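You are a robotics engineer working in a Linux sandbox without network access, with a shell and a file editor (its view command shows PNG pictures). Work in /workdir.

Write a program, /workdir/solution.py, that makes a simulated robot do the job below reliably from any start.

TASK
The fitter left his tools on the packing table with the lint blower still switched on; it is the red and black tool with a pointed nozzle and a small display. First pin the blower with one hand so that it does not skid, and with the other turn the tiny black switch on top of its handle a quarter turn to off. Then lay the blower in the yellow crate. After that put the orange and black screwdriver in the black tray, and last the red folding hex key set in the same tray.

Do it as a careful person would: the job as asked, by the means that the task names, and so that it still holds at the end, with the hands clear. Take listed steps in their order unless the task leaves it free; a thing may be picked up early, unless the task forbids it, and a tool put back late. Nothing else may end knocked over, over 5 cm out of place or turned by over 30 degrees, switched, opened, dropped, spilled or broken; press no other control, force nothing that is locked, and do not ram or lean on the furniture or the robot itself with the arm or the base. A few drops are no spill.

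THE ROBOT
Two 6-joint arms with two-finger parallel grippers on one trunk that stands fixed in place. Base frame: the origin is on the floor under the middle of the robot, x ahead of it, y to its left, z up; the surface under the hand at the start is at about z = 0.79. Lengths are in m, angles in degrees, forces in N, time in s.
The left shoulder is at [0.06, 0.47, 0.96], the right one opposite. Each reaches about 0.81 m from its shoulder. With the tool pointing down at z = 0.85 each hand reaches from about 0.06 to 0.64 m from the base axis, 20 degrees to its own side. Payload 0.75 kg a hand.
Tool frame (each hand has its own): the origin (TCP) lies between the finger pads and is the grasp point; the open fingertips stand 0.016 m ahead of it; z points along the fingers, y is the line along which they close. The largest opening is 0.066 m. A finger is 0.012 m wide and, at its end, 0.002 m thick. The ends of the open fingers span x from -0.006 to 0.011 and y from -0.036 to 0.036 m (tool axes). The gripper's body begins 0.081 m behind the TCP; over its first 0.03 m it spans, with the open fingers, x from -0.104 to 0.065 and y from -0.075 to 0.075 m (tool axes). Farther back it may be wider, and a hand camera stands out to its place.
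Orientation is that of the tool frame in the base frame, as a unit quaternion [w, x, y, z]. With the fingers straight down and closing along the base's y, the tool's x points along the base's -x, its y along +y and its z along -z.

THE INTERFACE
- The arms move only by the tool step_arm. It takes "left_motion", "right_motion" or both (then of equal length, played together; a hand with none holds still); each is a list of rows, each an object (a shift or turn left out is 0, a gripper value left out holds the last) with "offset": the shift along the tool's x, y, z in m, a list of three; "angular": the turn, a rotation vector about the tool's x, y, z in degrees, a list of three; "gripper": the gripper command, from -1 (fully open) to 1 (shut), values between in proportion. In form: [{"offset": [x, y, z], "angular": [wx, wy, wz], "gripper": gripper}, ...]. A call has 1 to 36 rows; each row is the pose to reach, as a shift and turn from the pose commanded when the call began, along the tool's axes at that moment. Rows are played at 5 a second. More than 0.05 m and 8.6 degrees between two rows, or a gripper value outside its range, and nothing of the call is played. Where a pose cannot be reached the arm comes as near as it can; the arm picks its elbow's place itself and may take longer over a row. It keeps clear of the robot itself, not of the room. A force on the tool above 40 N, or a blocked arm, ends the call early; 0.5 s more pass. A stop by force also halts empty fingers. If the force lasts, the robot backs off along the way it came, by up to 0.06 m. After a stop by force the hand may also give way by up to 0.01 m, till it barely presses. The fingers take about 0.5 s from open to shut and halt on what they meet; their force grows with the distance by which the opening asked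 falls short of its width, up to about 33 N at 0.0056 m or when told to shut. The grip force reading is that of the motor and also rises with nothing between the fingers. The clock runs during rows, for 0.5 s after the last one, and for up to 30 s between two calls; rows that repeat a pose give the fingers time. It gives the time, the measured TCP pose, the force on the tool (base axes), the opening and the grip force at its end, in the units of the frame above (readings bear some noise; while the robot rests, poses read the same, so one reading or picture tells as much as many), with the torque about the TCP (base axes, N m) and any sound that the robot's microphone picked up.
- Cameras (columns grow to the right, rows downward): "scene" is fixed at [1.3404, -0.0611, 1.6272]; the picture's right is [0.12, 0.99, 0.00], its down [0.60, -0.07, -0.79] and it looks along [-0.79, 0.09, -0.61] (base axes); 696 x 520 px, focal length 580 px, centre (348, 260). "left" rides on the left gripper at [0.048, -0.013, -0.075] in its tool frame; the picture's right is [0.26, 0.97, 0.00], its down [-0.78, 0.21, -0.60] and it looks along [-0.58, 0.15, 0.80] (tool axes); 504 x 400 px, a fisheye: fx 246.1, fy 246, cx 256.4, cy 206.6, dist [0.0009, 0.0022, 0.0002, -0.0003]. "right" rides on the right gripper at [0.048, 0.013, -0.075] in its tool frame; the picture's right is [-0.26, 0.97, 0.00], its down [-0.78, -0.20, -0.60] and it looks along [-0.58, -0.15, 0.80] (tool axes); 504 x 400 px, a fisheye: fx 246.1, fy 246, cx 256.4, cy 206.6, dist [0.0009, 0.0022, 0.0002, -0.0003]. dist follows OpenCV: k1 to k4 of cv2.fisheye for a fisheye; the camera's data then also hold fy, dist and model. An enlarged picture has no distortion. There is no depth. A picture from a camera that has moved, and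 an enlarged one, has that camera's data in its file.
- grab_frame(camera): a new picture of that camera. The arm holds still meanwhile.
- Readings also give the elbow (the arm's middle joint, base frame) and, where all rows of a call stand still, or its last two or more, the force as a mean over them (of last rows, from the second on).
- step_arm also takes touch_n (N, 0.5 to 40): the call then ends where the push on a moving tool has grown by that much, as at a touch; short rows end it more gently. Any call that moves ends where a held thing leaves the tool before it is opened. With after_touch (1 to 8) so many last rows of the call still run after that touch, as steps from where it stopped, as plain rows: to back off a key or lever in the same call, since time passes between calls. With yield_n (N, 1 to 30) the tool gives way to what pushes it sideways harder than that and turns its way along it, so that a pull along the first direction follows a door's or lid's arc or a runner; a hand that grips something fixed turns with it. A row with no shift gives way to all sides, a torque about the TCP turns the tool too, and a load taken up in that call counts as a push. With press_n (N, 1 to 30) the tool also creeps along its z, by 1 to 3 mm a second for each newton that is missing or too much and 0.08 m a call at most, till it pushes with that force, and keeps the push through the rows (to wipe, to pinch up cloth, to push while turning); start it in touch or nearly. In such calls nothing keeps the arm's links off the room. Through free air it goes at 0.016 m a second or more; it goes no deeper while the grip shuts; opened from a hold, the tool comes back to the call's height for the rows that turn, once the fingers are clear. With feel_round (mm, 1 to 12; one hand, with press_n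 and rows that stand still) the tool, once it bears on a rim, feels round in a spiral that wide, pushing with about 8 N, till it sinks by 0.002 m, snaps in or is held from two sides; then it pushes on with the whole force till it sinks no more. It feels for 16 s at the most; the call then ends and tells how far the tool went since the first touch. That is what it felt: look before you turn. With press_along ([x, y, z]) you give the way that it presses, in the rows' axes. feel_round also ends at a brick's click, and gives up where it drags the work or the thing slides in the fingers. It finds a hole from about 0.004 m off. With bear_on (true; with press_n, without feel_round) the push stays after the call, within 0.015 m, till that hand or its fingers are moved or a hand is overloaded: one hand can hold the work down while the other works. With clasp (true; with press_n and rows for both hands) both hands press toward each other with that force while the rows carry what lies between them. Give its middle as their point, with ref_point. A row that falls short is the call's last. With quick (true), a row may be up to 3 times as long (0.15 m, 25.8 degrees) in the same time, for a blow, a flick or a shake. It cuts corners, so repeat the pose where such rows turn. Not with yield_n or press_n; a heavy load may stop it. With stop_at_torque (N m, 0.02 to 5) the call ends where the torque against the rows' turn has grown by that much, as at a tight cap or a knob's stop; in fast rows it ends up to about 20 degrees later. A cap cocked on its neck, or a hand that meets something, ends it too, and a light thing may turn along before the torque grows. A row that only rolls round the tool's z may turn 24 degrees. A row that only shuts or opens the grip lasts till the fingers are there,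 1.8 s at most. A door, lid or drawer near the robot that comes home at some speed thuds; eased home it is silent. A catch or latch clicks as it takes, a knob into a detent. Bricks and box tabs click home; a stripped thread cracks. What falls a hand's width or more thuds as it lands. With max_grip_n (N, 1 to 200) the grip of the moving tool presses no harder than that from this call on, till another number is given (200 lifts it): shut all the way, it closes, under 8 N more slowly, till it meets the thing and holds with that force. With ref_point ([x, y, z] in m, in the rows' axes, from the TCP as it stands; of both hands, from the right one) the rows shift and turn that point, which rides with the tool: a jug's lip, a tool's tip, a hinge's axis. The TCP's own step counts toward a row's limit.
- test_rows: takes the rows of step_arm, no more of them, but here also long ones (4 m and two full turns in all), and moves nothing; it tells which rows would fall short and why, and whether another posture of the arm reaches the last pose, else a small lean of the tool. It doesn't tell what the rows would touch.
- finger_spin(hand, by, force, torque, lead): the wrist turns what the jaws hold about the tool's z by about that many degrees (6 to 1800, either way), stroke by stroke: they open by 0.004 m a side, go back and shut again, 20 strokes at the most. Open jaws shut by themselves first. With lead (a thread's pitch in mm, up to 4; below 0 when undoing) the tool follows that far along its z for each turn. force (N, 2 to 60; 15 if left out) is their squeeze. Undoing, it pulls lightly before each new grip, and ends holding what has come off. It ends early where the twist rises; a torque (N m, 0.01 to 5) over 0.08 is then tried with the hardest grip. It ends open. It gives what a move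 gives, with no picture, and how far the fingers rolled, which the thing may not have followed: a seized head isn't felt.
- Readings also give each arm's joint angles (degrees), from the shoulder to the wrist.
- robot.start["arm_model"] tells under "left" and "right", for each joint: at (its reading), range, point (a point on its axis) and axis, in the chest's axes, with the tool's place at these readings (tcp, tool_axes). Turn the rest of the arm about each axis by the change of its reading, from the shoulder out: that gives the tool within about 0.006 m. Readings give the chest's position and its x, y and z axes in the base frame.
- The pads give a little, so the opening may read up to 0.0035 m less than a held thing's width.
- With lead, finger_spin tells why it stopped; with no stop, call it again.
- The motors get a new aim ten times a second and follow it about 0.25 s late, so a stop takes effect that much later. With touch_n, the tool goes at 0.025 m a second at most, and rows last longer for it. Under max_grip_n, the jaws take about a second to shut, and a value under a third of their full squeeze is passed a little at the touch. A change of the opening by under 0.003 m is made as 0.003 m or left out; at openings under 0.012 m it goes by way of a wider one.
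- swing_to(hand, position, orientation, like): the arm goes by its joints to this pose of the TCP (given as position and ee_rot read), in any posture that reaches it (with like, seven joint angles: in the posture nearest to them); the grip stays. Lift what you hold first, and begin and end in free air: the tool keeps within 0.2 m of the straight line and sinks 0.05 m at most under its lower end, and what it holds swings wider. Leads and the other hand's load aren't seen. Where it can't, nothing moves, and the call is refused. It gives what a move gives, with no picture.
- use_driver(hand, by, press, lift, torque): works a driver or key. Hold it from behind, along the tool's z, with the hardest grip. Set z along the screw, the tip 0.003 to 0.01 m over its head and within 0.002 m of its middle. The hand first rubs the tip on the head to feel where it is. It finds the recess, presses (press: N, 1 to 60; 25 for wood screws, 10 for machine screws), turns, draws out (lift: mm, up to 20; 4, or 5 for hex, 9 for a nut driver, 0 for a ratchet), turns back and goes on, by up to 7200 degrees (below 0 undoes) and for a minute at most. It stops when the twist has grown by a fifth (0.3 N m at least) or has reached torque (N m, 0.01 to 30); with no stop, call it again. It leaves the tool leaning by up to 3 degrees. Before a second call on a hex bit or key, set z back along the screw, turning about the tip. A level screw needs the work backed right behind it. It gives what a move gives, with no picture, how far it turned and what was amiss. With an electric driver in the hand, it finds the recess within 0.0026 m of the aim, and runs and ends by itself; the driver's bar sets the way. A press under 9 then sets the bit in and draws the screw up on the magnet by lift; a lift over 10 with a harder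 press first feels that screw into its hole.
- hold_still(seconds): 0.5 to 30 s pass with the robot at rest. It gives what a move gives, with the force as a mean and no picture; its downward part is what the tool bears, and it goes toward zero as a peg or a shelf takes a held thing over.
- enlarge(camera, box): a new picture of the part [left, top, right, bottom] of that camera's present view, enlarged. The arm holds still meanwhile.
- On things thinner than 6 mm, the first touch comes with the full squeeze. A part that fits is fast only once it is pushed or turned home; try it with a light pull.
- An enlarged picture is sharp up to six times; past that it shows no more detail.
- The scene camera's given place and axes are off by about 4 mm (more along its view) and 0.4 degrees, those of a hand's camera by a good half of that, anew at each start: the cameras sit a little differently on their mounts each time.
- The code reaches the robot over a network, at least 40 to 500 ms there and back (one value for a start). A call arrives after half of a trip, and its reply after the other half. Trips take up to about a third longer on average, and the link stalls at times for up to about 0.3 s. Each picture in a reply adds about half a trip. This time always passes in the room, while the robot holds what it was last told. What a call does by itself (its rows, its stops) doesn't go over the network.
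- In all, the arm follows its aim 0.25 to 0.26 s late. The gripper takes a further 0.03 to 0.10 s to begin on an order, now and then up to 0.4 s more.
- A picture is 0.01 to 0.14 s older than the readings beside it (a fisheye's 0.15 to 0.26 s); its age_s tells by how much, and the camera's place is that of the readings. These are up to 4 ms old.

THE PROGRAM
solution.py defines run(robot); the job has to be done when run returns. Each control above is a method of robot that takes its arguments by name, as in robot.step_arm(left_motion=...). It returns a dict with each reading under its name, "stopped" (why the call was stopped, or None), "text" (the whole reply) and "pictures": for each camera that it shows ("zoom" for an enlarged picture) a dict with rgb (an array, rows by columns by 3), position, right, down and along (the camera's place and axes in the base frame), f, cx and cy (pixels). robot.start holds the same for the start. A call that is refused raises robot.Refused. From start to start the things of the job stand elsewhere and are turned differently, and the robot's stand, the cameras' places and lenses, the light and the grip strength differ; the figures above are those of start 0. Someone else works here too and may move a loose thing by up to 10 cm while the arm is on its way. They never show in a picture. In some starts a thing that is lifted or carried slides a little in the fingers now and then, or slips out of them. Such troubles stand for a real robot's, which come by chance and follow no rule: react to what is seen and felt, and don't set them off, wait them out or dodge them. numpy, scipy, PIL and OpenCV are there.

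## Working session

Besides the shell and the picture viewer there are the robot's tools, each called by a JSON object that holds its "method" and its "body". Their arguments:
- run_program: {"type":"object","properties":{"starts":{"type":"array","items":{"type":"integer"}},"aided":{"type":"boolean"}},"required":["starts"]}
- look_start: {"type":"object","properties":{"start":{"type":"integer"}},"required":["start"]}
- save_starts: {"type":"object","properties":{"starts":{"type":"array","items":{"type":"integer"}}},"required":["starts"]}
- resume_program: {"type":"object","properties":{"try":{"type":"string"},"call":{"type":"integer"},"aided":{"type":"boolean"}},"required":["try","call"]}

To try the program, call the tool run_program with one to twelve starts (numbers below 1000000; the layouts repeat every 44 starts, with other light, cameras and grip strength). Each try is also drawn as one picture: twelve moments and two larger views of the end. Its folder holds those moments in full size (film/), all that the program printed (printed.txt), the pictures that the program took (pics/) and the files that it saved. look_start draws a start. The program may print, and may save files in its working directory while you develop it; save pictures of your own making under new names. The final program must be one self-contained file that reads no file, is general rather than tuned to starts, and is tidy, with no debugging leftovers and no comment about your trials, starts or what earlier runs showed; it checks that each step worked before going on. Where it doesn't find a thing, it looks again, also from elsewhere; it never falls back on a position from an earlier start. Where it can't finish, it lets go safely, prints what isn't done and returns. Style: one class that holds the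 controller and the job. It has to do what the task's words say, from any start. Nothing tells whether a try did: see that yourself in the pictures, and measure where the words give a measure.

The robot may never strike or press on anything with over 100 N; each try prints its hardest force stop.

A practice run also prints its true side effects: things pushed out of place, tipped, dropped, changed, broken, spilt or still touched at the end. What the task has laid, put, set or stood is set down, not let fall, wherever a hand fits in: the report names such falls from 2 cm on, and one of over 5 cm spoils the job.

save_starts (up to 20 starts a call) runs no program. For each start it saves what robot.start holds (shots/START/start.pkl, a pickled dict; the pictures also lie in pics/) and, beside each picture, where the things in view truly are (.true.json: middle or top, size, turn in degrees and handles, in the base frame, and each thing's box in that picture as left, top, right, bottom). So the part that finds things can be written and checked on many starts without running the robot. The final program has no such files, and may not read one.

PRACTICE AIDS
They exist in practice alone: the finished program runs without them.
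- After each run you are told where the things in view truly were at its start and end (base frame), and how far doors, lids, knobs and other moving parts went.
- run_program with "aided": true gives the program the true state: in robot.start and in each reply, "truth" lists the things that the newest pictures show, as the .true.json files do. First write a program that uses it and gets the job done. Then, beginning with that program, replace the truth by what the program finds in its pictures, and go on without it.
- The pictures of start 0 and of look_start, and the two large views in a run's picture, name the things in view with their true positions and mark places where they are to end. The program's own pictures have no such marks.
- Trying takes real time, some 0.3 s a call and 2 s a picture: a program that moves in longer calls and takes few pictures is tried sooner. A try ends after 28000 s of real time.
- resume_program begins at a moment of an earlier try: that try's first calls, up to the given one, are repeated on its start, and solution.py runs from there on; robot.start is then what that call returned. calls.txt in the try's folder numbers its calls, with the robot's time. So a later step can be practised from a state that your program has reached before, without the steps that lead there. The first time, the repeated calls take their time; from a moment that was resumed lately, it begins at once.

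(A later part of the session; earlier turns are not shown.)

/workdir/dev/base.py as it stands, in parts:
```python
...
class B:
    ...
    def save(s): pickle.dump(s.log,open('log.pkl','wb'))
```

View /workdir/runs/044_start4497/film.png

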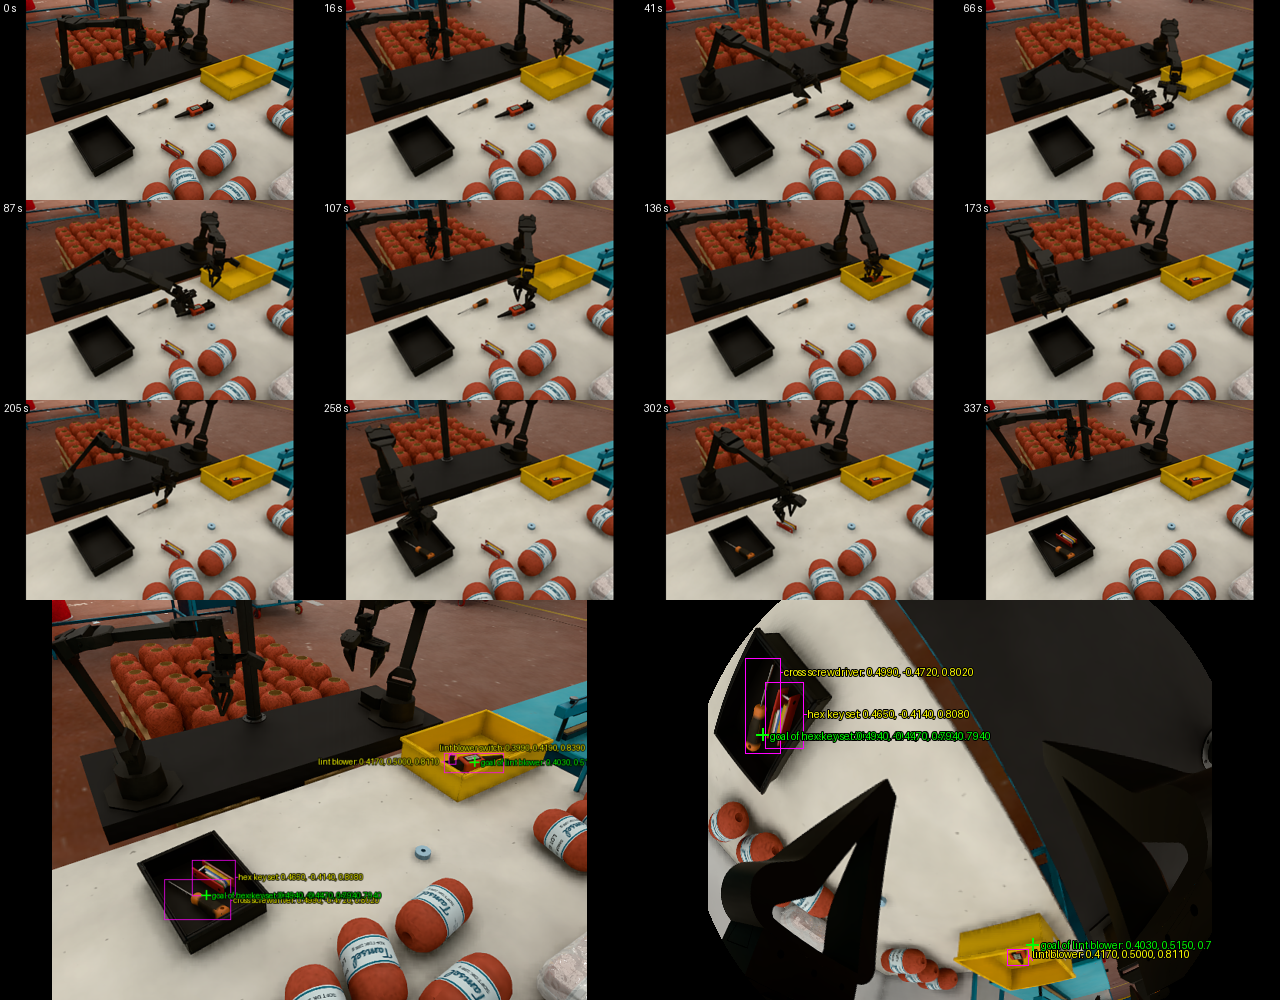

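{"method": "run_program", "body": {"starts": [4518,4521,4524,4525,4526,4527,4528,4529,4530,4531]}}

```text
start 4518: the program ran to its end; ended at 343 s after 151 calls; force stops 0; side effects: none; picture: runs/045_start4518/film.png
truly, at the start (base frame, m): lint blower middle [0.336, -0.105, 0.807], turned -130.0 degrees; lint blower switch middle [0.389, -0.041, 0.835], turned to 90.0 degrees (shut 0.0, open 90.0); steamed yarn crate top [0.554, 0.325, 0.794], turned 78.0 degrees; cross screwdriver middle [0.314, -0.365, 0.805], turned -115.0 degrees; condensate tray top [0.624, -0.578, 0.794], turned -15.0 degrees; hex key set middle [0.625, -0.32, 0.804], turned -38.0 degrees
truly, at the end (base frame, m): lint blower middle [0.554, 0.304, 0.811], turned -87.0 degrees; lint blower switch middle [0.549, 0.387, 0.839], turned to 0.0 degrees (shut 0.0, open 90.0); steamed yarn crate top [0.554, 0.325, 0.794], turned 78.0 degrees; cross screwdriver middle [0.619, -0.608, 0.809], turned -30.0 degrees; condensate tray top [0.626, -0.579, 0.794], turned -15.0 degrees; hex key set middle [0.667, -0.563, 0.808], turned -15.0 degrees
truly, parts that move: lint blower switch turns from 0 (shut) to 90 (open) degrees: 90 at the start, -0 to 90 on the way, 0 at the end
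Done.

start 4521: the program ran to its end; ended at 270 s after 139 calls; force stops 0; side effects: none; picture: runs/045_start4521/film.png
truly, at the start (base frame, m): lint blower middle [0.509, -0.039, 0.807], turned -49.0 degrees; lint blower switch middle [0.454, 0.023, 0.835], turned to 90.0 degrees (shut 0.0, open 90.0); steamed yarn crate top [0.441, 0.343, 0.794], turned 158.0 degrees; cross screwdriver middle [0.323, -0.23, 0.805], turned -65.0 degrees; condensate tray top [0.644, -0.481, 0.794], turned -2.0 degrees; hex key set middle [0.484, -0.236, 0.804], turned 72.0 degrees; steamed yarn crate middle [0.441, 0.343, 0.84], turned 158.0 degrees
truly, at the end (base frame, m): lint blower middle [0.469, 0.35, 0.811], turned -21.0 degrees; lint blower switch middle [0.392, 0.38, 0.839], turned to 0.0 degrees (shut 0.0, open 90.0); steamed yarn crate top [0.441, 0.343, 0.794], turned 158.0 degrees; cross screwdriver middle [0.641, -0.514, 0.809], turned -18.0 degrees; condensate tray top [0.644, -0.481, 0.794], turned -2.0 degrees; hex key set middle [0.679, -0.462, 0.808], turned -3.0 degrees; steamed yarn crate middle [0.441, 0.343, 0.84], turned 158.0 degrees
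truly, parts that move: lint blower switch turns from 0 (shut) to 90 (open) degrees: 90 at the start, -0 to 90 on the way, 0 at the end
Done.

start 4524: the program ran to its end; ended at 290 s after 148 calls; force stops 0; side effects: none; picture: runs/045_start4524/film.png
truly, at the start (base frame, m): lint blower middle [0.429, -0.048, 0.807], turned -87.0 degrees; lint blower switch middle [0.424, 0.034, 0.835], turned to 90.0 degrees (shut 0.0, open 90.0); steamed yarn crate top [0.469, 0.428, 0.794], turned -4.0 degrees; cross screwdriver middle [0.365, -0.3, 0.805], turned -91.0 degrees; condensate tray top [0.578, -0.445, 0.794], turned 46.0 degrees; hex key set middle [0.567, -0.161, 0.804], turned 34.0 degrees; condensate tray middle [0.578, -0.445, 0.82], turned 46.0 degrees; wax ring middle [0.65, -0.041, 0.798], turned -90.0 degrees
truly, at the end (base frame, m): lint blower middle [0.453, 0.404, 0.811], turned -18.0 degrees; lint blower switch middle [0.374, 0.43, 0.839], turned to 0.0 degrees (shut 0.0, open 90.0); steamed yarn crate top [0.469, 0.428, 0.794], turned -4.0 degrees; cross screwdriver middle [0.559, -0.423, 0.809], turned 60.0 degrees; condensate tray top [0.579, -0.445, 0.794], turned 46.0 degrees; hex key set middle [0.625, -0.425, 0.808], turned 44.0 degrees; steamed yarn crate middle [0.469, 0.428, 0.84], turned -4.0 degrees
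truly, parts that move: lint blower switch turns from 0 (shut) to 90 (open) degrees: 90 at the start, -0 to 90 on the way, 0 at the end
Done.

start 4525: the program ran to its end; ended at 237 s after 126 calls; force stops 0; side effects: none; picture: runs/045_start4525/film.png
truly, at the start (base frame, m): lint blower middle [0.414, -0.015, 0.807], turned -58.0 degrees; lint blower switch middle [0.37, 0.055, 0.835], turned to 90.0 degrees (shut 0.0, open 90.0); steamed yarn crate top [0.484, 0.457, 0.794], turned 109.0 degrees; cross screwdriver middle [0.295, -0.43, 0.805], turned -81.0 degrees; condensate tray top [0.583, -0.435, 0.794], turned -27.0 degrees; hex key set middle [0.62, -0.208, 0.804], turned 104.0 degrees; condensate tray middle [0.583, -0.435, 0.82], turned -27.0 degrees; wax ring middle [0.612, -0.03, 0.798], turned -90.0 degrees
truly, at the end (base frame, m): lint blower middle [0.518, 0.446, 0.811], turned -56.0 degrees; lint blower switch middle [0.472, 0.515, 0.839], turned to 0.0 degrees (shut 0.0, open 90.0); steamed yarn crate top [0.484, 0.457, 0.794], turned 109.0 degrees; cross screwdriver middle [0.6, -0.404, 0.809], turned -12.0 degrees; condensate tray top [0.584, -0.435, 0.794], turned -27.0 degrees; hex key set middle [0.617, -0.471, 0.808], turned -27.0 degrees
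truly, parts that move: lint blower switch turns from 0 (shut) to 90 (open) degrees: 90 at the start, -0 to 90 on the way, 0 at the end
Done.

start 4526: the program ran to its end; ended at 315 s after 161 calls; force stops 0; side effects: none; picture: runs/045_start4526/film.png
truly, at the start (base frame, m): lint blower middle [0.488, -0.043, 0.807], turned -45.0 degrees; lint blower switch middle [0.429, 0.016, 0.835], turned to 90.0 degrees (shut 0.0, open 90.0); steamed yarn crate top [0.446, 0.32, 0.794], turned -150.0 degrees; cross screwdriver middle [0.366, -0.232, 0.805], turned -27.0 degrees; condensate tray top [0.648, -0.54, 0.794], turned -174.0 degrees; hex key set middle [0.666, -0.219, 0.804], turned -151.0 degrees; steamed yarn crate middle [0.446, 0.32, 0.84], turned -150.0 degrees
truly, at the end (base frame, m): lint blower middle [0.44, 0.287, 0.811], turned 15.0 degrees; lint blower switch middle [0.361, 0.265, 0.839], turned to 0.0 degrees (shut 0.0, open 90.0); steamed yarn crate top [0.446, 0.32, 0.794], turned -150.0 degrees; cross screwdriver middle [0.654, -0.563, 0.809], turned -8.0 degrees; condensate tray top [0.649, -0.539, 0.794], turned -174.0 degrees; hex key set middle [0.695, -0.503, 0.808], turned -174.0 degrees; steamed yarn crate middle [0.446, 0.32, 0.84], turned -150.0 degrees
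truly, parts that move: lint blower switch turns from 0 (shut) to 90 (open) degrees: 90 at the start, -0 to 90 on the way, 0 at the end
Done.

start 4527: the program ran to its end; ended at 404 s after 214 calls; force stops 0; side effects: none; picture: runs/045_start4527/film.png
truly, at the start (base frame, m): lint blower middle [0.431, -0.067, 0.807], turned -156.0 degrees; lint blower switch middle [0.506, -0.034, 0.835], turned to 90.0 degrees (shut 0.0, open 90.0); steamed yarn crate top [0.454, 0.416, 0.794], turned -51.0 degrees; cross screwdriver middle [0.338, -0.294, 0.805], turned 146.0 degrees; condensate tray top [0.629, -0.435, 0.794], turned -80.0 degrees; hex key set middle [0.669, -0.149, 0.804], turned -44.0 degrees; condensate tray middle [0.629, -0.435, 0.82], turned -80.0 degrees
truly, at the end (base frame, m): lint blower middle [0.48, 0.406, 0.811], turned -51.0 degrees; lint blower switch middle [0.427, 0.469, 0.839], turned to 0.0 degrees (shut 0.0, open 90.0); steamed yarn crate top [0.454, 0.416, 0.794], turned -51.0 degrees; cross screwdriver middle [0.595, -0.438, 0.809], turned -97.0 degrees; condensate tray top [0.629, -0.435, 0.794], turned -80.0 degrees; hex key set middle [0.658, -0.481, 0.808], turned -66.0 degrees; steamed yarn crate middle [0.454, 0.416, 0.84], turned -51.0 degrees
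truly, parts that move: lint blower switch turns from 0 (shut) to 90 (open) degrees: 90 at the start, -0 to 90 on the way, 0 at the end
Trying again: the blower is somewhere else now.
Trying again: the screwdriver slipped out of the right hand.
Done.

start 4528: the program ran to its end; ended at 440 s after 216 calls; force stops 1, the hardest at 50 N; side effects: none; picture: runs/045_start4528/film.png
truly, at the start (base frame, m): lint blower middle [0.441, -0.163, 0.807], turned -91.0 degrees; lint blower switch middle [0.442, -0.081, 0.835], turned to 90.0 degrees (shut 0.0, open 90.0); steamed yarn crate top [0.412, 0.269, 0.794], turned -42.0 degrees; cross screwdriver middle [0.293, -0.437, 0.805], turned 10.0 degrees; condensate tray top [0.535, -0.662, 0.794], turned 147.0 degrees; hex key set middle [0.553, -0.356, 0.804], turned -50.0 degrees; steamed yarn crate middle [0.412, 0.269, 0.84], turned -42.0 degrees; condensate tray middle [0.535, -0.662, 0.82], turned 147.0 degrees; wax ring middle [0.65, -0.196, 0.798], turned -90.0 degrees
truly, at the end (base frame, m): lint blower middle [0.453, 0.274, 0.811], turned -27.0 degrees; lint blower switch middle [0.379, 0.311, 0.839], turned to 0.0 degrees (shut 0.0, open 90.0); steamed yarn crate top [0.412, 0.269, 0.794], turned -42.0 degrees; cross screwdriver middle [0.294, -0.442, 0.805], turned 11.0 degrees; condensate tray top [0.535, -0.662, 0.794], turned 147.0 degrees; hex key set middle [0.553, -0.356, 0.804], turned -50.0 degrees; steamed yarn crate middle [0.412, 0.269, 0.84], turned -42.0 degrees
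truly, parts that move: lint blower switch turns from 0 (shut) to 90 (open) degrees: 90 at the start, -0 to 90 on the way, 0 at the end
Trying again: the blower is somewhere else now.
Trying again: the right hand was held up.
Trying again: the right hand does not see the screwdriver lying still.
Trying again: the right hand does not see the screwdriver lying still.
Trying again: the right hand does not see the screwdriver lying still.
Trying again: the right hand does not see the screwdriver lying still.
Trying again: the right hand does not see the screwdriver lying still.
Trying again: the right hand does not see the screwdriver lying still.
Not done: put the screwdriver in the tray, put the hex key set in the tray.

start 4529: the program ran to its end; ended at 324 s after 158 calls; force stops 0; side effects: none; picture: runs/045_start4529/film.png
truly, at the start (base frame, m): lint blower middle [0.483, -0.152, 0.807], turned -27.0 degrees; lint blower switch middle [0.41, -0.115, 0.835], turned to 90.0 degrees (shut 0.0, open 90.0); steamed yarn crate top [0.435, 0.303, 0.794], turned -125.0 degrees; cross screwdriver middle [0.352, -0.356, 0.805], turned 105.0 degrees; condensate tray top [0.408, -0.649, 0.794], turned -159.0 degrees; hex key set middle [0.573, -0.353, 0.804], turned -74.0 degrees; steamed yarn crate middle [0.435, 0.303, 0.84], turned -125.0 degrees; condensate tray middle [0.408, -0.649, 0.82], turned -159.0 degrees
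truly, at the end (base frame, m): lint blower middle [0.448, 0.266, 0.811], turned -111.0 degrees; lint blower switch middle [0.478, 0.343, 0.839], turned to 0.0 degrees (shut 0.0, open 90.0); steamed yarn crate top [0.435, 0.303, 0.794], turned -125.0 degrees; cross screwdriver middle [0.397, -0.617, 0.809], turned 37.0 degrees; condensate tray top [0.409, -0.65, 0.794], turned -159.0 degrees; hex key set middle [0.451, -0.659, 0.808], turned -143.0 degrees; steamed yarn crate middle [0.435, 0.303, 0.84], turned -125.0 degrees
truly, parts that move: lint blower switch turns from 0 (shut) to 90 (open) degrees: 90 at the start, -0 to 90 on the way, 0 at the end
Trying again: the blower is somewhere else now.
Done.

start 4530: the program ran to its end; ended at 304 s after 148 calls; force stops 0; side effects: none; picture: runs/045_start4530/film.png
truly, at the start (base frame, m): lint blower middle [0.439, 0.146, 0.807], turned -116.0 degrees; lint blower switch middle [0.474, 0.221, 0.835], turned to 90.0 degrees (shut 0.0, open 90.0); steamed yarn crate top [0.487, 0.538, 0.794], turned -3.0 degrees; cross screwdriver middle [0.269, -0.087, 0.805], turned -117.0 degrees; condensate tray top [0.533, -0.222, 0.794], turned -96.0 degrees; hex key set middle [0.604, 0.031, 0.804], turned 92.0 degrees; condensate tray middle [0.533, -0.222, 0.82], turned -96.0 degrees; wax ring middle [0.65, 0.143, 0.798], turned -90.0 degrees; steamed yarn crate middle [0.487, 0.538, 0.84], turned -3.0 degrees
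truly, at the end (base frame, m): lint blower middle [0.511, 0.545, 0.811], turned -18.0 degrees; lint blower switch middle [0.433, 0.572, 0.839], turned to 0.0 degrees (shut 0.0, open 90.0); steamed yarn crate top [0.487, 0.538, 0.794], turned -3.0 degrees; cross screwdriver middle [0.499, -0.213, 0.809], turned 99.0 degrees; condensate tray top [0.53, -0.222, 0.794], turned -97.0 degrees; hex key set middle [0.551, -0.174, 0.808], turned 82.0 degrees
truly, parts that move: lint blower switch turns from 0 (shut) to 90 (open) degrees: 90 at the start, -0 to 90 on the way, 0 at the end
Done.

start 4531: the program ran to its end; ended at 305 s after 151 calls; force stops 0; side effects: none; picture: runs/045_start4531/film.png
truly, at the start (base frame, m): lint blower middle [0.396, -0.152, 0.807], turned -89.0 degrees; lint blower switch middle [0.396, -0.07, 0.835], turned to 90.0 degrees (shut 0.0, open 90.0); steamed yarn crate top [0.467, 0.404, 0.794], turned 130.0 degrees; cross screwdriver middle [0.306, -0.343, 0.805], turned 106.0 degrees; condensate tray top [0.563, -0.564, 0.794], turned -127.0 degrees; hex key set middle [0.625, -0.288, 0.804], turned -7.0 degrees; steamed yarn crate middle [0.467, 0.404, 0.84], turned 130.0 degrees
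truly, at the end (base frame, m): lint blower middle [0.492, 0.394, 0.811], turned -50.0 degrees; lint blower switch middle [0.439, 0.457, 0.839], turned to 0.0 degrees (shut 0.0, open 90.0); steamed yarn crate top [0.467, 0.404, 0.794], turned 130.0 degrees; cross screwdriver middle [0.594, -0.585, 0.809], turned 36.0 degrees; condensate tray top [0.564, -0.564, 0.794], turned -127.0 degrees; hex key set middle [0.583, -0.519, 0.808], turned 53.0 degrees; steamed yarn crate middle [0.467, 0.404, 0.84], turned 130.0 degrees
truly, parts that move: lint blower switch turns from 0 (shut) to 90 (open) degrees: 90 at the start, 0 to 90 on the way, 0 at the end
Done.
```

View /workdir/runs/045_start4528/film.png

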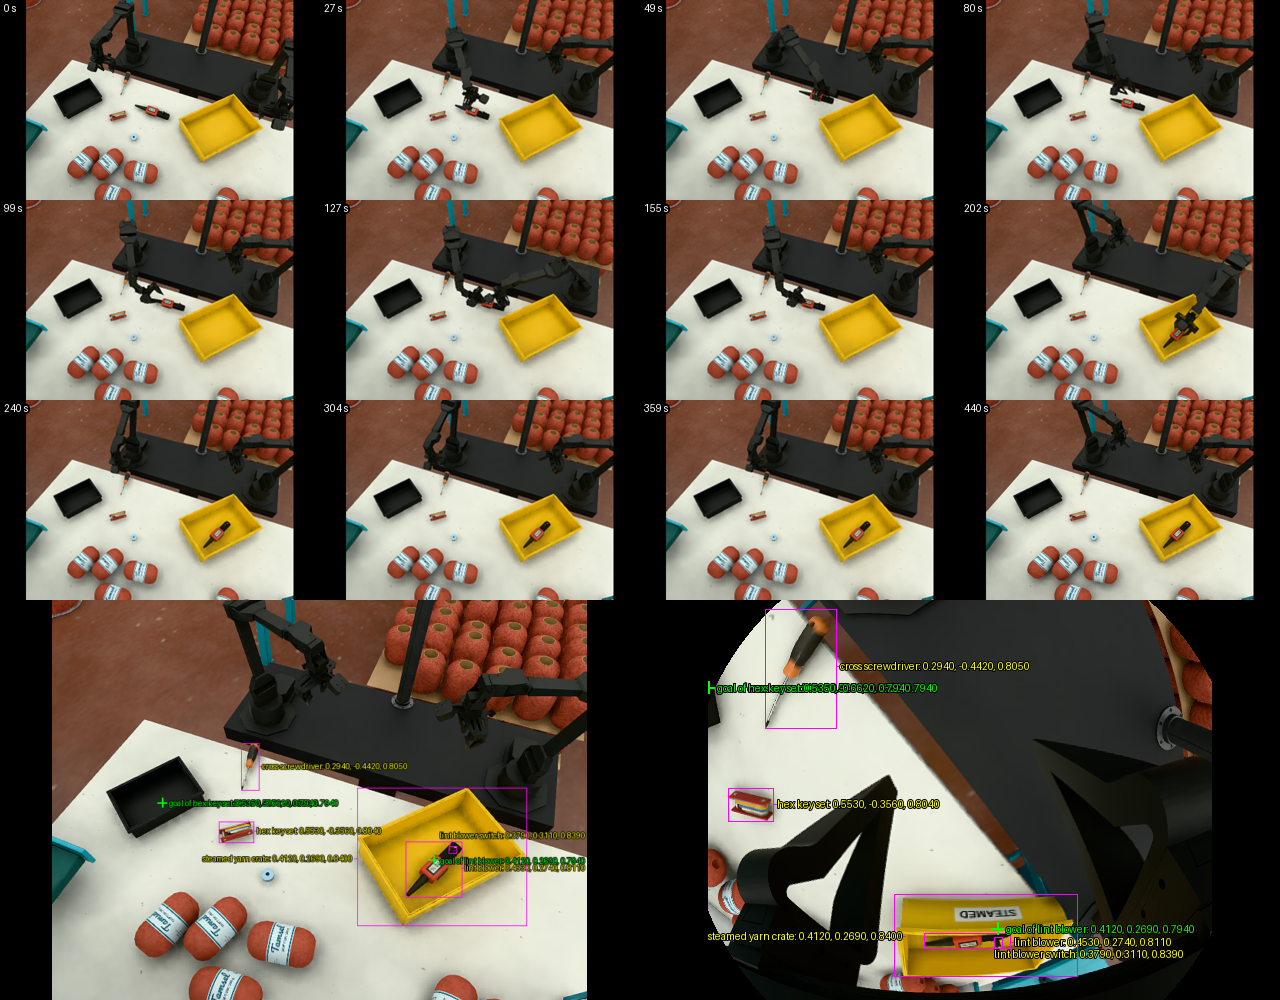

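```bash
cd /workdir && sed -n '95,170p' runs/045_start4528/calls.txt | tr '\n' ';'; echo; ls runs/045_start4528/pics | grep png | tr '\n' ' '; echo; cat build.sh; cat dev/tail.py; wc -l src/*.py
```

```text
95 181.3 s step_arm;96 181.7 s grab_frame;97 190.2 s step_arm;98 190.5 s grab_frame;99 193.8 s grab_frame;100 196.3 s step_arm;101 199.6 s step_arm;102 202.1 s step_arm;103 204.4 s step_arm;104 207.5 s step_arm;105 208.8 s step_arm;106 209.2 s grab_frame;107 211.8 s grab_frame;108 212.4 s enlarge;109 213.4 s grab_frame;110 218.0 s step_arm;111 222.6 s step_arm;112 222.9 s grab_frame;113 223.6 s grab_frame;114 227.1 s step_arm;115 227.4 s grab_frame;116 228.0 s grab_frame;117 230.6 s step_arm;118 231.0 s grab_frame;119 235.5 s step_arm;120 235.8 s grab_frame;121 239.9 s step_arm;122 240.3 s grab_frame;123 244.2 s step_arm;124 244.6 s grab_frame;125 247.9 s hold_still;126 248.3 s grab_frame;127 252.4 s step_arm;128 252.8 s grab_frame;129 257.2 s step_arm;130 257.6 s grab_frame;131 261.7 s step_arm;132 262.1 s grab_frame;133 265.3 s hold_still;134 265.7 s grab_frame;135 271.1 s step_arm;136 274.2 s step_arm;137 275.2 s swing_to;138 277.3 s step_arm;139 277.7 s grab_frame;140 278.3 s grab_frame;141 281.2 s step_arm;142 281.6 s grab_frame;143 285.7 s step_arm;144 286.1 s grab_frame;145 289.9 s step_arm;146 290.3 s grab_frame;147 294.8 s step_arm;148 295.2 s grab_frame;149 299.2 s step_arm;150 299.6 s grab_frame;151 303.8 s step_arm;152 304.1 s grab_frame;153 308.4 s step_arm;154 308.7 s grab_frame;155 309.4 s grab_frame;156 312.2 s step_arm;157 312.6 s grab_frame;158 316.9 s step_arm;159 317.3 s grab_frame;160 321.9 s step_arm;161 322.3 s grab_frame;162 326.6 s step_arm;163 327.0 s grab_frame;164 331.4 s step_arm;165 331.8 s grab_frame;166 335.8 s step_arm;167 336.1 s grab_frame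;168 336.8 s grab_frame;169 339.6 s step_arm;170 339.9 s grab_frame;
000_left.png 000_right.png 000_scene.png 003_scene.png 004_zoom.png 005_zoom.png 006_zoom.png 009_left.png 010_left.png 014_right.png 015_right.png 018_right.png 020_right.png 023_right.png 030_right.png 033_right.png 042_right.png 045_right.png 047_right.png 050_right.png 054_right.png 057_right.png 059_right.png 061_right.png 064_right.png 070_right.png 073_left.png 075_left.png 078_left.png 079_left.png 080_zoom.png 081_right.png 095_left.png 096_left.png 097_zoom.png 107_left.png 109_left.png 111_left.png 118_left.png 121_left.png 122_left.png 130_left.png 131_left.png 132_zoom.png 133_left.png 137_right.png 138_right.png 141_right.png 142_right.png 144_right.png 146_right.png 149_right.png 151_right.png 153_right.png 155_right.png 158_right.png 160_right.png 162_right.png 168_right.png 169_right.png 171_right.png 174_right.png 176_right.png 178_right.png 180_right.png 183_right.png 185_right.png 186_right.png 188_right.png 190_right.png 193_right.png 195_right.png 197_right.png 199_right.png 200_right.png 203_right.png 205_right.png 207_right.png 209_right.png 212_right.png 214_right.png 216_right.png 217_right.png 219_right.png 221_right.png 224_right.png 226_right.png 228_right.png 230_right.png 231_right.png 233_right.png 236_right.png 238_right.png 240_right.png 242_right.png 244_right.png 245_right.png 248_right.png 250_right.png 252_right.png 
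#!/bin/bash
cd /workdir; cat src/*.py > solution.py; [ "$1" = final ] || cat dev/tail.py >> solution.py; python -c "import ast;ast.parse(open('solution.py').read())"; wc -l solution.py


# ==== DEV TAIL
import pickle as _pk, traceback as _tb, sys as _sys
_LOG, _TXT, _T, _N = [], [], {}, [0]
_NAMES={'blower':'lint blower','screwdriver':'cross screwdriver','hex key set':'hex key set','crate':'steamed yarn crate','tray':'condensate tray'}
def _f(a,k=1,n=0): return '['+' '.join('%.*f'%(n,x*k) for x in a)+']'
def _p(p): return _f(p[:3],1000)+_f(p[3:])
def _say(*a): _TXT.append(' '.join(str(x) for x in a))
_call=Job.call
def _c(self,control,**kw):
    o=_call(self,control,**kw); _N[0]+=1
    for t in o.get('truth',[]):
        if 'top' in t or t['name'] not in ('steamed yarn crate','condensate tray'): _T[t['name']]=t
    st=[]; fr=_sys._getframe(1)
    while fr:
        if 'self' in fr.f_locals and fr.f_code.co_name[0]!='_' and isinstance(fr.f_locals['self'],Job): st.append(fr.f_code.co_name)
        fr=fr.f_back
    where='/'.join(x for x in st[::-1][1:] if x not in('play','view'))
    _LOG.append(dict(n=_N[0],control=control,kw=kw,where=where,now={k:v for k,v in self.now.items() if k not in('pictures','arm_model')},truth=dict(_T),places={k:np.array(v) for k,v in self.places.items()},
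        load={h:(l.name,np.array(l.hold)) for h,l in self.load.items() if l},pictures={c:{k:v for k,v in p.items() if k!='rgb'} for c,p in o.get('pictures',{}).items()}))
    extra=[l for l in o['text'].split('\n') if l and not l.startswith(('stopped','left_','right_','clock','chest','left joints','right joints'))]
    if control in('step_arm','swing_to'):
        h='left' if 'left_motion' in kw or kw.get('hand')=='left' else 'right'
        _say(_N[0],'t%.1f'%o['clock'],where,h[0].upper(),len(kw.get(h+'_motion',[])),_p(self.pose(h)),'F'+_f(o[h+'_force']),'Tz%.2f'%o[h+'_wrist_torque'][2],'w%.1f/%.0f'%(o[h+'_width']*1000,o[h+'_finger_force']),'STOP '+o['stopped'].split('): ')[-1][:45] if o['stopped'] else '',*extra)
    elif control not in('grab_frame','enlarge','hold_still'): _say(_N[0],control,where,*extra)
    return o
Job.call=_c
_move=Job.move
def _m(self,hand,*stops,**kw):
    n=len(_TXT); r=_move(self,hand,*stops,**kw)
    if len(_TXT)>n: _TXT[-1]+=' err'+_f(self.pose(hand)[:3]-stops[-1][:3],1000,1)
    return r
Job.move=_m
def _wrap(name,fmt):
    if not hasattr(Job,name): return
    old=getattr(Job,name)
    def new(self,*a,**kw):
        r=old(self,*a,**kw)
        try: _say('  ',name,fmt(self,r,*a,**kw))
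        except Exception as e: _say('  ',name,'fmt',repr(e))
        return r
    setattr(Job,name,new)
def _err(name,place):
    t=_T.get(_NAMES[name])
    if not t: return ''
    c=t.get('centre') or t['top']; return 'err'+_f([(place[0]-c[0])*1000,(place[1]-c[1])*1000,wrap(place[2]-t['yaw'],SHAPES[name].period)],1,1)
def _pl(p): return _f(np.array(p[:4])*[1000,1000,1,1000],1,1)+('p%.0f'%p[4] if abs(p[4])>1 else '')
_wrap('recognise',lambda s,r,v,name,*a,**k:'#%d %s '%(_N[0],name)+('None' if r is None else '%s tilt%s m%.2f v%.2f %s'%(_pl(r.place)+('' if r.shape is SHAPES[name] else 'SIDE'),_f(r.tilt,1,1),r.match,r.visible,_err(name,r.place))))
_wrap('survey',lambda s,r,names,*a,**k:str(r)+' '.join(n+_pl(s.places[n])+_err(n,s.places[n]) for n in names if n in s.places))
_wrap('plan_transfer',lambda s,r,h,n,*a,**k:'%s %s %.1f %s'%(h,n,r.cost,_p(r.grip) if r.cost<MISSED else ''))
_wrap('plan_switch',lambda s,r:'%.1f %s'%(r.cost,_p(r.pin)+_p(r.grip) if r.cost<MISSED else ''))
_wrap('read_switch',lambda s,r,*a,**k:'#%d %s truth %s'%(_N[0],r and 'c%.2f a%d %s'%(r.contrast,r.angle,_f(r.offset,1000,1)),_T.get('lint blower switch',{}).get('now')))
_wrap('review_hold',lambda s,r,h:'#%d sag%d hold%s truetilt %s'%(_N[0],s.load[h].sag,_p(s.load[h].hold),_T.get(_NAMES[s.load[h].name],{}).get('tilt')))
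_wrap('plan_release',lambda s,r,*a,**k:None) if 0 else 0
_wrap('ease',lambda s,r,h:'%.3f'%s.reach)
_init=Setback.__init__
def _si(self,*a): _say('!!',*a); _init(self,*a)
Setback.__init__=_si
_run=run
def run(robot):
    try: _run(robot); print('t%.0f'%_LOG[-1]['now']['clock'])
    except Exception:
        _say(_tb.format_exc()); print(_tb.format_exc()[-600:])
    finally:
        open('log.txt','w').write('\n'.join(_TXT)+'\n'); _pk.dump(_LOG,open('log.pkl','wb'))
  201 src/a_geometry.py
  132 src/b_things.py
  231 src/c_sight.py
  809 src/d_job.py
 1373 total
```

```bash
cd /workdir && python3 -c "
from PIL import Image, ImageDraw
import json
ns=[141,144,146,149,151,155,158,160,162,168,171,174]
W=Image.new('RGB',(4*378,3*300))
for k,n in enumerate(ns):
    im=Image.open(f'runs/045_start4528/pics/{n:03d}_right.png').convert('RGB')
    j=json.load(open(f'runs/045_start4528/pics/{n:03d}_right.json'))
    print(n,[round(x,3) for x in j['position']],[round(x,2) for x in j['along']])
    im=im.point(lambda v:int(255*(v/255)**0.8)).resize((378,300))
    ImageDraw.Draw(im).text((5,5),str(n),fill=(255,255,0))
    W.paste(im,(378*(k%4),300*(k//4)))
W.save('dev/sd4528.png')
"
```

```text
141 [0.292, -0.426, 1.071] [0.46, -0.09, -0.88]
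144 [0.222, -0.468, 0.988] [0.49, -0.07, -0.87]
146 [0.2, -0.464, 0.926] [0.49, -0.04, -0.87]
149 [0.199, -0.465, 0.964] [0.48, -0.04, -0.88]
151 [0.207, -0.465, 1.007] [0.39, -0.04, -0.92]
155 [0.193, -0.468, 0.923] [0.5, -0.05, -0.86]
158 [0.194, -0.468, 0.965] [0.48, -0.04, -0.88]
160 [0.204, -0.468, 1.009] [0.37, -0.04, -0.93]
162 [0.204, -0.468, 1.009] [0.37, -0.04, -0.93]
168 [0.302, -0.449, 1.077] [0.38, -0.14, -0.91]
171 [0.217, -0.471, 0.984] [0.47, -0.15, -0.87]
174 [0.223, -0.472, 1.025] [0.4, -0.14, -0.91]
```

View /workdir/dev/sd4528.png

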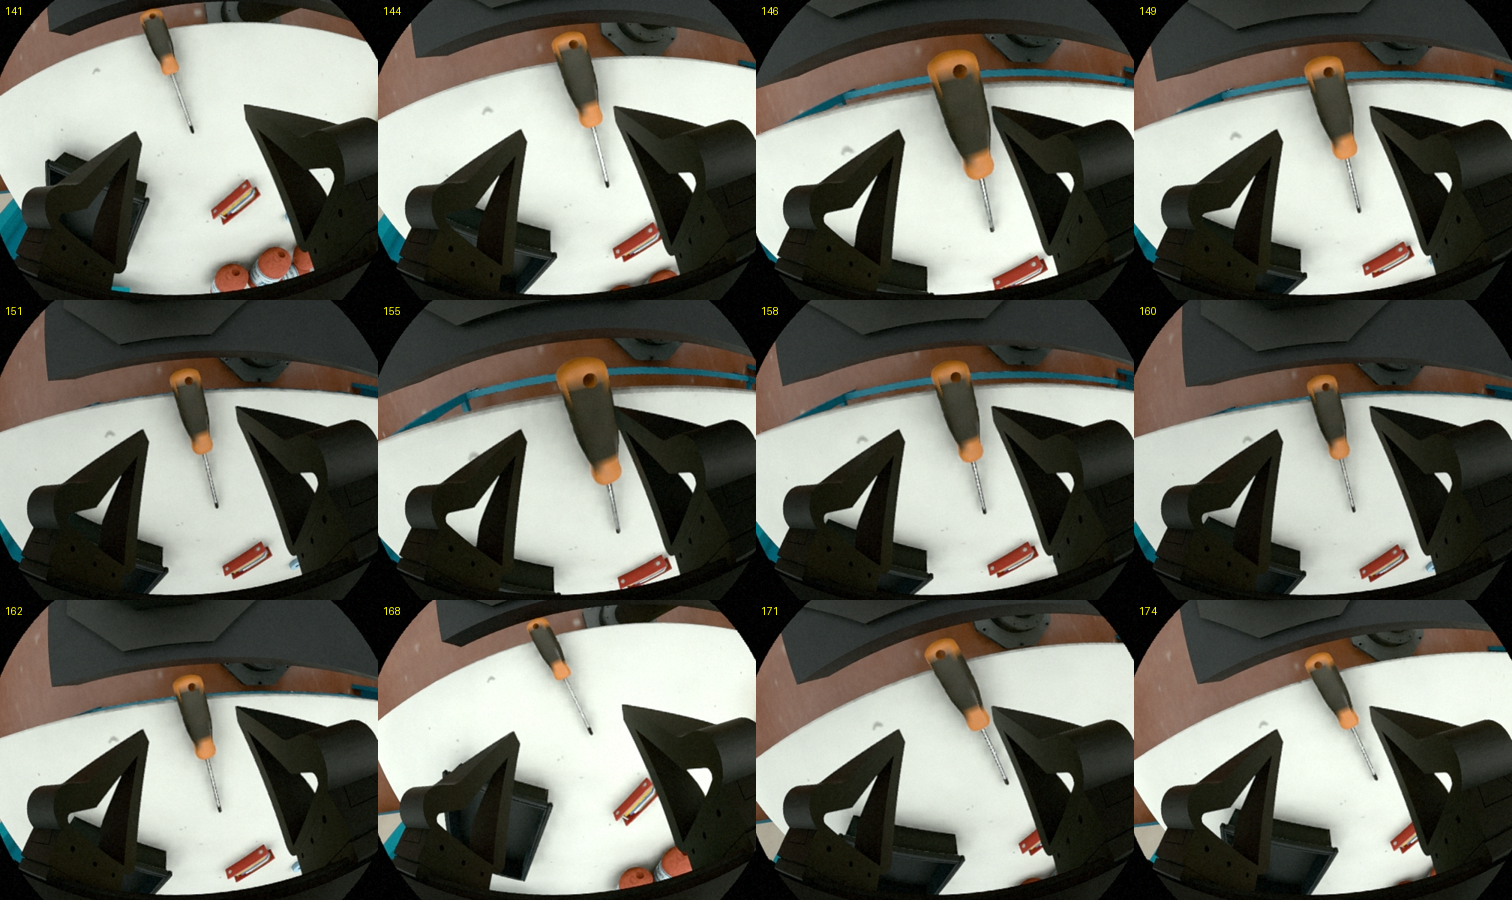

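```bash
cd /workdir && cat src/c_sight.py
```

```text
# ---------------------------------------------------------------- sight

def colour_maps(rgb):
    """For each pixel, how much it is of each colour, with the brightest grey taken for white."""
    rgb = cv2.GaussianBlur(rgb.astype(np.float32), (0, 0), 0.5)
    least = rgb.min(2)
    white = np.median(rgb[least >= (np.percentile(least, [88, 99]) * [1, 0.8]).max()], axis=0)
    hue, saturation, value = cv2.split(cv2.cvtColor(rgb / np.maximum(white, 1), cv2.COLOR_RGB2HSV))
    hue = wrap(hue)
    vivid = ramp(saturation, 0.15, 0.42) * ramp(saturation * value, 0.07, 0.18)
    return np.dstack([ramp(value, 0.55, 0.2) * (1 - vivid),
                      vivid * ramp(hue, -35, -25) * ramp(hue, 29, 21),
                      vivid * ramp(hue, 14, 19) * ramp(hue, 40, 34),
                      vivid * ramp(hue, 34, 40) * ramp(hue, 75, 65),
                      ramp(value, 0.2, 0.55) * (1 - vivid),
                      np.ones_like(hue)]).astype(np.float32)


def make_view(picture, pivot=None):
    """A picture with its camera. A hand's camera is tilted somewhat about the pivot, its tool point."""
    view = SimpleNamespace(
        position=np.array(picture['position']), pivot=pivot,
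        axes=np.array([picture['right'], picture['down'], picture['along']]),
        focal=np.array([picture['f'], picture.get('fy', picture['f'])]),
        centre=np.array([picture['cx'], picture['cy']]) - 0.5,
        lens=np.r_[picture['dist'][::-1], 1.0] if picture.get('model') == 'fisheye' else None,
        rgb=picture['rgb'], maps=colour_maps(picture['rgb']))
    if view.lens is not None:
        rows, columns = np.indices(view.maps.shape[:2])
        view.maps[np.hypot(columns - view.centre[0], rows - view.centre[1]) > 1.08 * view.focal[0]] = 0
    return view


def project(view, points):
    x, y, z = np.moveaxis((points - view.position) @ view.axes.T, -1, 0)
    if view.lens is None:
        scale = 1 / np.maximum(z, 1e-3)
    else:
        off = np.maximum(np.hypot(x, y), 1e-9)
        angle = np.arctan2(off, z)
        scale = angle * np.polyval(view.lens, angle ** 2) / off
    return np.stack([x * scale, y * scale], -1) * view.focal + view.centre


def hide(view, points, margin):
    """Marks what lies behind a convex body as not seen."""
    points = points[(points - view.position) @ view.axes[2] > 0]
    if len(points) > 2:
        hull = cv2.convexHull(project(view, points).astype(np.int32))
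        hidden = cv2.fillConvexPoly(np.zeros(view.maps.shape[:2], np.uint8), hull, 1)
        view.maps[cv2.dilate(hidden, np.ones((2 * margin + 1,) * 2, np.uint8)) > 0] = 0


def sample(image, pixels):
    return np.dstack([cv2.remap(np.ascontiguousarray(image[..., k:k + 3]), pixels.astype(np.float32), None,
                                cv2.INTER_LINEAR) for k in range(0, image.shape[2], 3)])


def plan_view(view, middle, radius, step, height):
    """The colours of a square of a level plane, as if seen from straight above."""
    ticks = step * np.arange(-int(radius / step), int(radius / step) + 1)
    x, y = np.meshgrid(middle[0] + ticks, middle[1] + ticks)
    pixels = project(view, np.dstack([x, y, np.full_like(x, height)]))
    return SimpleNamespace(maps=sample(view.maps, pixels), low=np.array([x[0, 0], y[0, 0]]), step=step,
                           height=height, eye=view.position, pivot=view.pivot)


def flatten(plan, points):
    """Where points show in a plan view."""
    rays = points - plan.eye
    flat = plan.eye[:2] + rays[..., :2] * (plan.height - plan.eye[2]) / np.minimum(rays[..., 2:], -0.01)
    return (flat - plan.low) / plan.step


def paint(plan, parts, place, pivot=None):
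    """Which part shows at each pixel of a plan view, and each part's outline as indices into its points."""
    labels = np.full(plan.maps.shape[:2], -1, np.int16)
    placed = np.split(posed(np.vstack([part[1] for part in parts]), place, pivot),
                      np.cumsum([len(part[1]) for part in parts]))
    hulls = {}
    for i in sorted(range(len(parts)), key=lambda k: (parts[k][2], -length(placed[k].mean(0) - plan.eye))):
        flat = flatten(plan, placed[i])
        hull = cv2.convexHull(flat.astype(np.float32), returnPoints=False).ravel()
        cv2.fillConvexPoly(labels, np.round(flat[hull] * 16).astype(np.int32), i, shift=4)
        hulls[i] = hull, flat[hull]
    return labels, hulls


def outline(plan, parts, place):
    """Points of a thing at which one colour should end in a plan view, with their normals and that colour."""
    labels, hulls = paint(plan, parts, place, plan.pivot)
    points, normals, owners = [], [], []
    for i, (hull, flat) in hulls.items():
        edges = np.roll(flat, -1, 0) - flat
        sizes = length(edges) + 1e-9
        ends = np.cumsum(sizes)
        at = np.arange(0, ends[-1], max(3, ends[-1] / 400))
        k = np.searchsorted(ends, at)
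        share = ((ends[k] - at) / sizes[k])[:, None]
        points.append(parts[i][1][hull[k]] * share + parts[i][1][np.roll(hull, -1)[k]] * (1 - share))
        normals.append(edges[k, ::-1] * [1, -1] / sizes[k, None])
        owners.append(np.full(len(at), i))
    points, normals, owners = np.vstack(points), np.vstack(normals), np.concatenate(owners)
    flat = flatten(plan, posed(points, place, plan.pivot))
    colours = np.array([part[0] for part in parts] + [SEEN])
    inner, outer = (labels[tuple(np.clip(np.round(flat + d * normals), 0, len(labels) - 1).astype(int).T[::-1])]
                    for d in (-1.5, 2.0))
    layers = np.array([part[2] for part in parts] + [-1])
    vague = (colours[owners] == ANY) | (colours[outer] == ANY) & (layers[outer] >= layers[owners])
    keep = (inner == owners) & (colours[outer] != colours[owners]) & ~vague
    return points[keep], flat[keep], normals[keep], colours[owners[keep]]


def edge_offsets(plan, flat, normals, colours, span):
    """How far along each normal its colour really ends, how sharply, if that is in sight, and if the colour goes on."""
    steps = np.arange(-span - 3, span + 4)
    profile = sample(plan.maps, flat[:, None] + steps[None, :, None] * normals[:, None])
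    seen, each = profile[..., SEEN] > 0.99, np.arange(len(flat))
    windows = np.lib.stride_tricks.sliding_window_view
    fall = windows(profile[each, :, colours], 7, 1) @ np.array([1, 1, 1, 0, -1, -1, -1]) / 3
    fall, steps = fall * windows(seen, 7, 1).all(2), steps[3:-3]
    best = np.argmax(fall * (1 - 0.4 * np.abs(steps) / span), 1)
    peak = np.maximum(fall - 0.6 * fall[each, best, None], 0) * (np.abs(steps - steps[best, None]) <= 2)
    return (peak @ steps / (peak.sum(1) + 1e-9), fall[each, best], seen[:, span:span + 7].all(1),
            profile[each, :, colours].min(1) > 0.6)


def extent(shape):
    points = np.vstack([part[1] for part in shape.parts])
    return length(points[:, :2]).max(), points[:, 2].max()


def fit(view, shape, place):
    """Draws a thing's outline onto the edges in a view, starting from a guess.

    Gives its place, the camera's tilt, the share of the visible outline that matches and the share that is visible.
    """
    radius, top = extent(shape)
    finest = max(0.0006, 0.8 * length(origin(place) - view.position) / view.focal[0], radius / 170)
    state = prior = np.r_[place[:4], place[4] * propped(place), 0, 0]
    leeway = (0.02, 12) if propped(place) else (0.012 if view.pivot is None else 0.005, 0.01)
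    stiffness = 1 / np.array([0.015, 0.015, 15, *leeway, 3, 3]) ** 2
    nudges = np.diag([1e-4, 1e-4, 0.05, 1e-4, 0.05, 0.05, 0.05])
    for step, spans in ((max(finest, 0.0016, radius / 80), (12, 8, 5)), (finest, (7, 5, 4, 3, 3))):
        plan = plan_view(view, state, radius + top + 0.03, step, TABLE + place[3] + top / 2)
        for span in spans:
            points, flat, normals, colours = outline(plan, shape.parts, state)
            if len(points) < 15:
                return SimpleNamespace(place=state[:5], tilt=state[5:], match=0.0, visible=0.0)
            offsets, strength, seen, endless = edge_offsets(plan, flat, normals, colours, span)
            slopes = np.stack([((flatten(plan, posed(points, state + d, view.pivot)) - flat) * normals).sum(1) / d.sum()
                               for d in nudges], 1)
            change, trust = np.zeros(7), 200 / len(points) * max(1, (step / 0.001) ** 2)
            for _ in range(4):
                weights = trust * ramp(strength, 0.15, 0.5) / (span ** 2 + ((offsets - slopes @ change) / 0.3) ** 2)
                change = np.linalg.solve((slopes.T * weights) @ slopes + np.diag(stiffness),
                                         (slopes.T * weights) @ offsets + stiffness * (prior - state))
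            state = state + change
    main = shape.parts[0][0]
    seen &= ~(endless & (colours == DARK) & (main != DARK))
    misfit = 1 - ramp(strength, 0.15, 0.4) * ramp(np.abs(offsets - slopes @ change), 3, 1.5)
    misfit *= seen * np.where(np.isin(colours, (main, DARK)), 1, 0.5)
    worst = max(misfit[colours == c].sum() / (seen[colours == c].sum() + 1) for c in set(colours))
    sight = view.position - origin(state)
    return SimpleNamespace(place=state[:5], tilt=state[5:], match=1 - (misfit.sum() / max(seen.sum(), 1) + worst) / 2,
                           visible=seen.mean() * (sight[2] > 0.35 * length(sight)))


def fit_held(view, shape, pose, hold):
    """Draws a held thing's outline onto the edges in its hand's view. Gives the hold that this shows, and its match."""
    level = shifted(hold, TABLE * UP)
    back = attitude(level) @ attitude(pose).T
    carried_back = {'position': level[:3] + back @ (view.position - pose[:3]), 'axes': view.axes @ back.T}
    found = fit(SimpleNamespace(**{**vars(view), **carried_back, 'pivot': level[:3]}), shape, np.zeros(5))
    return SimpleNamespace(hold=hold_on(found.place, level - np.r_[0, 0, 0, found.tilt, 0], squared=False),
                           match=found.match * (found.visible > 0.2))


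def find_mark(view, place, tilt):
    """The white mark on the switch: its direction on the blower, the switch's middle that it implies, its contrast."""
    steps = 0.0002 * np.arange(-80, 81)
    x, y = np.meshgrid(steps, steps)
    points = np.dstack([SWITCH_X + x, y, np.full_like(x, SWITCH_TOP)]).reshape(-1, 3)
    pixels = project(view, posed(points, np.r_[place, tilt], view.pivot)).reshape(x.shape + (2,))
    light = np.sqrt(sample(view.rgb, pixels).min(2).astype(np.float32) / 255)
    x, y = x[55:-55, 55:-55], y[55:-55, 55:-55]
    best = (-1.0, 0, None)
    for angle in range(0, 360, 5):
        way = spin(angle)[:2, :2]
        along, across = np.moveaxis(np.dstack([x, y]) @ way * 1000, -1, 0)
        patches = [(np.abs(along - a) < da) & (np.abs(across - b) < db)
                   for a, da, b, db in ((0, 1.9, 0, 0.5), (0, 1.9, 1.7, 0.5), (0, 1.9, -1.7, 0.5), (-3.8, 0.8, 0, 1.5))]
        mark, *beside = [cv2.filter2D(light, -1, np.float32(patch) / patch.sum()) for patch in patches]
        middle_x, middle_y = steps - MARK_RADIUS * way[0, 0], steps - MARK_RADIUS * way[1, 0]
        contrast = (mark - np.max(beside, 0)) * (np.hypot(middle_x, middle_y[:, None]) < 0.005)
        _, score, _, (column, row) = cv2.minMaxLoc(contrast)
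        best = max(best, (score, angle, (middle_x[column], middle_y[row])))
    return SimpleNamespace(contrast=best[0], angle=best[1], offset=np.array(best[2]))


def search(view, shape, low, high, rest=(0, 0), count=5):
    """The likeliest places of a given height and pitch in a rectangle, by matching a thing's looks at all yaws."""
    radius, top = extent(shape)
    colours = np.array([part[0] for part in shape.parts] + [SEEN])
    own = [colour for colour in (DARK, RED, ORANGE, YELLOW) if colour in colours]
    tile, radius = max(0.3 * (view.position[2] - TABLE), 0.08), radius + 0.6 * top + 5 * shape.grain
    peaks = []
    for middle in grid(*(np.arange(a + tile / 2, b + tile / 2, tile) for a, b in zip(low, high))):
        window, plan = (plan_view(view, middle, r, shape.grain, TABLE + rest[0] + top / 2)
                        for r in (radius, radius + tile / 2))
        if plan.maps[..., colours[0]].sum() < 20:
            continue
        for yaw in range(0, shape.period, 10):
            painted = colours[paint(window, shape.parts, np.r_[middle, yaw, rest])[0]]
            score = 0
            for colour in own:
                mask, known = np.float32(painted == colour), np.float32((painted != ANY) | (colour != colours[0]))
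                blurred = cv2.GaussianBlur(np.dstack([mask, known]), (0, 0), 3)
                kernel = (mask - blurred[..., 0] / (blurred[..., 1] + 1e-6)) * known
                match = cv2.matchTemplate(np.ascontiguousarray(plan.maps[..., colour]), kernel, cv2.TM_CCORR)
                score = score + np.minimum(match / ((kernel * mask).sum() + 1e-6), 1) / len(own)
            _, best, _, at = cv2.minMaxLoc(score)
            peaks.append((best, *(middle + plan.low - window.low + shape.grain * np.array(at)), yaw))
    places = []
    for _, x, y, yaw in sorted(peaks, reverse=True):
        apart = all(np.hypot(x - p[0], y - p[1]) > 0.03 or abs(wrap(yaw - p[2], shape.period)) > 25 for p in places)
        if apart and len(places) < count and low[0] <= x <= high[0] and low[1] <= y <= high[1]:
            places.append(np.r_[x, y, yaw, rest])
    return places
```

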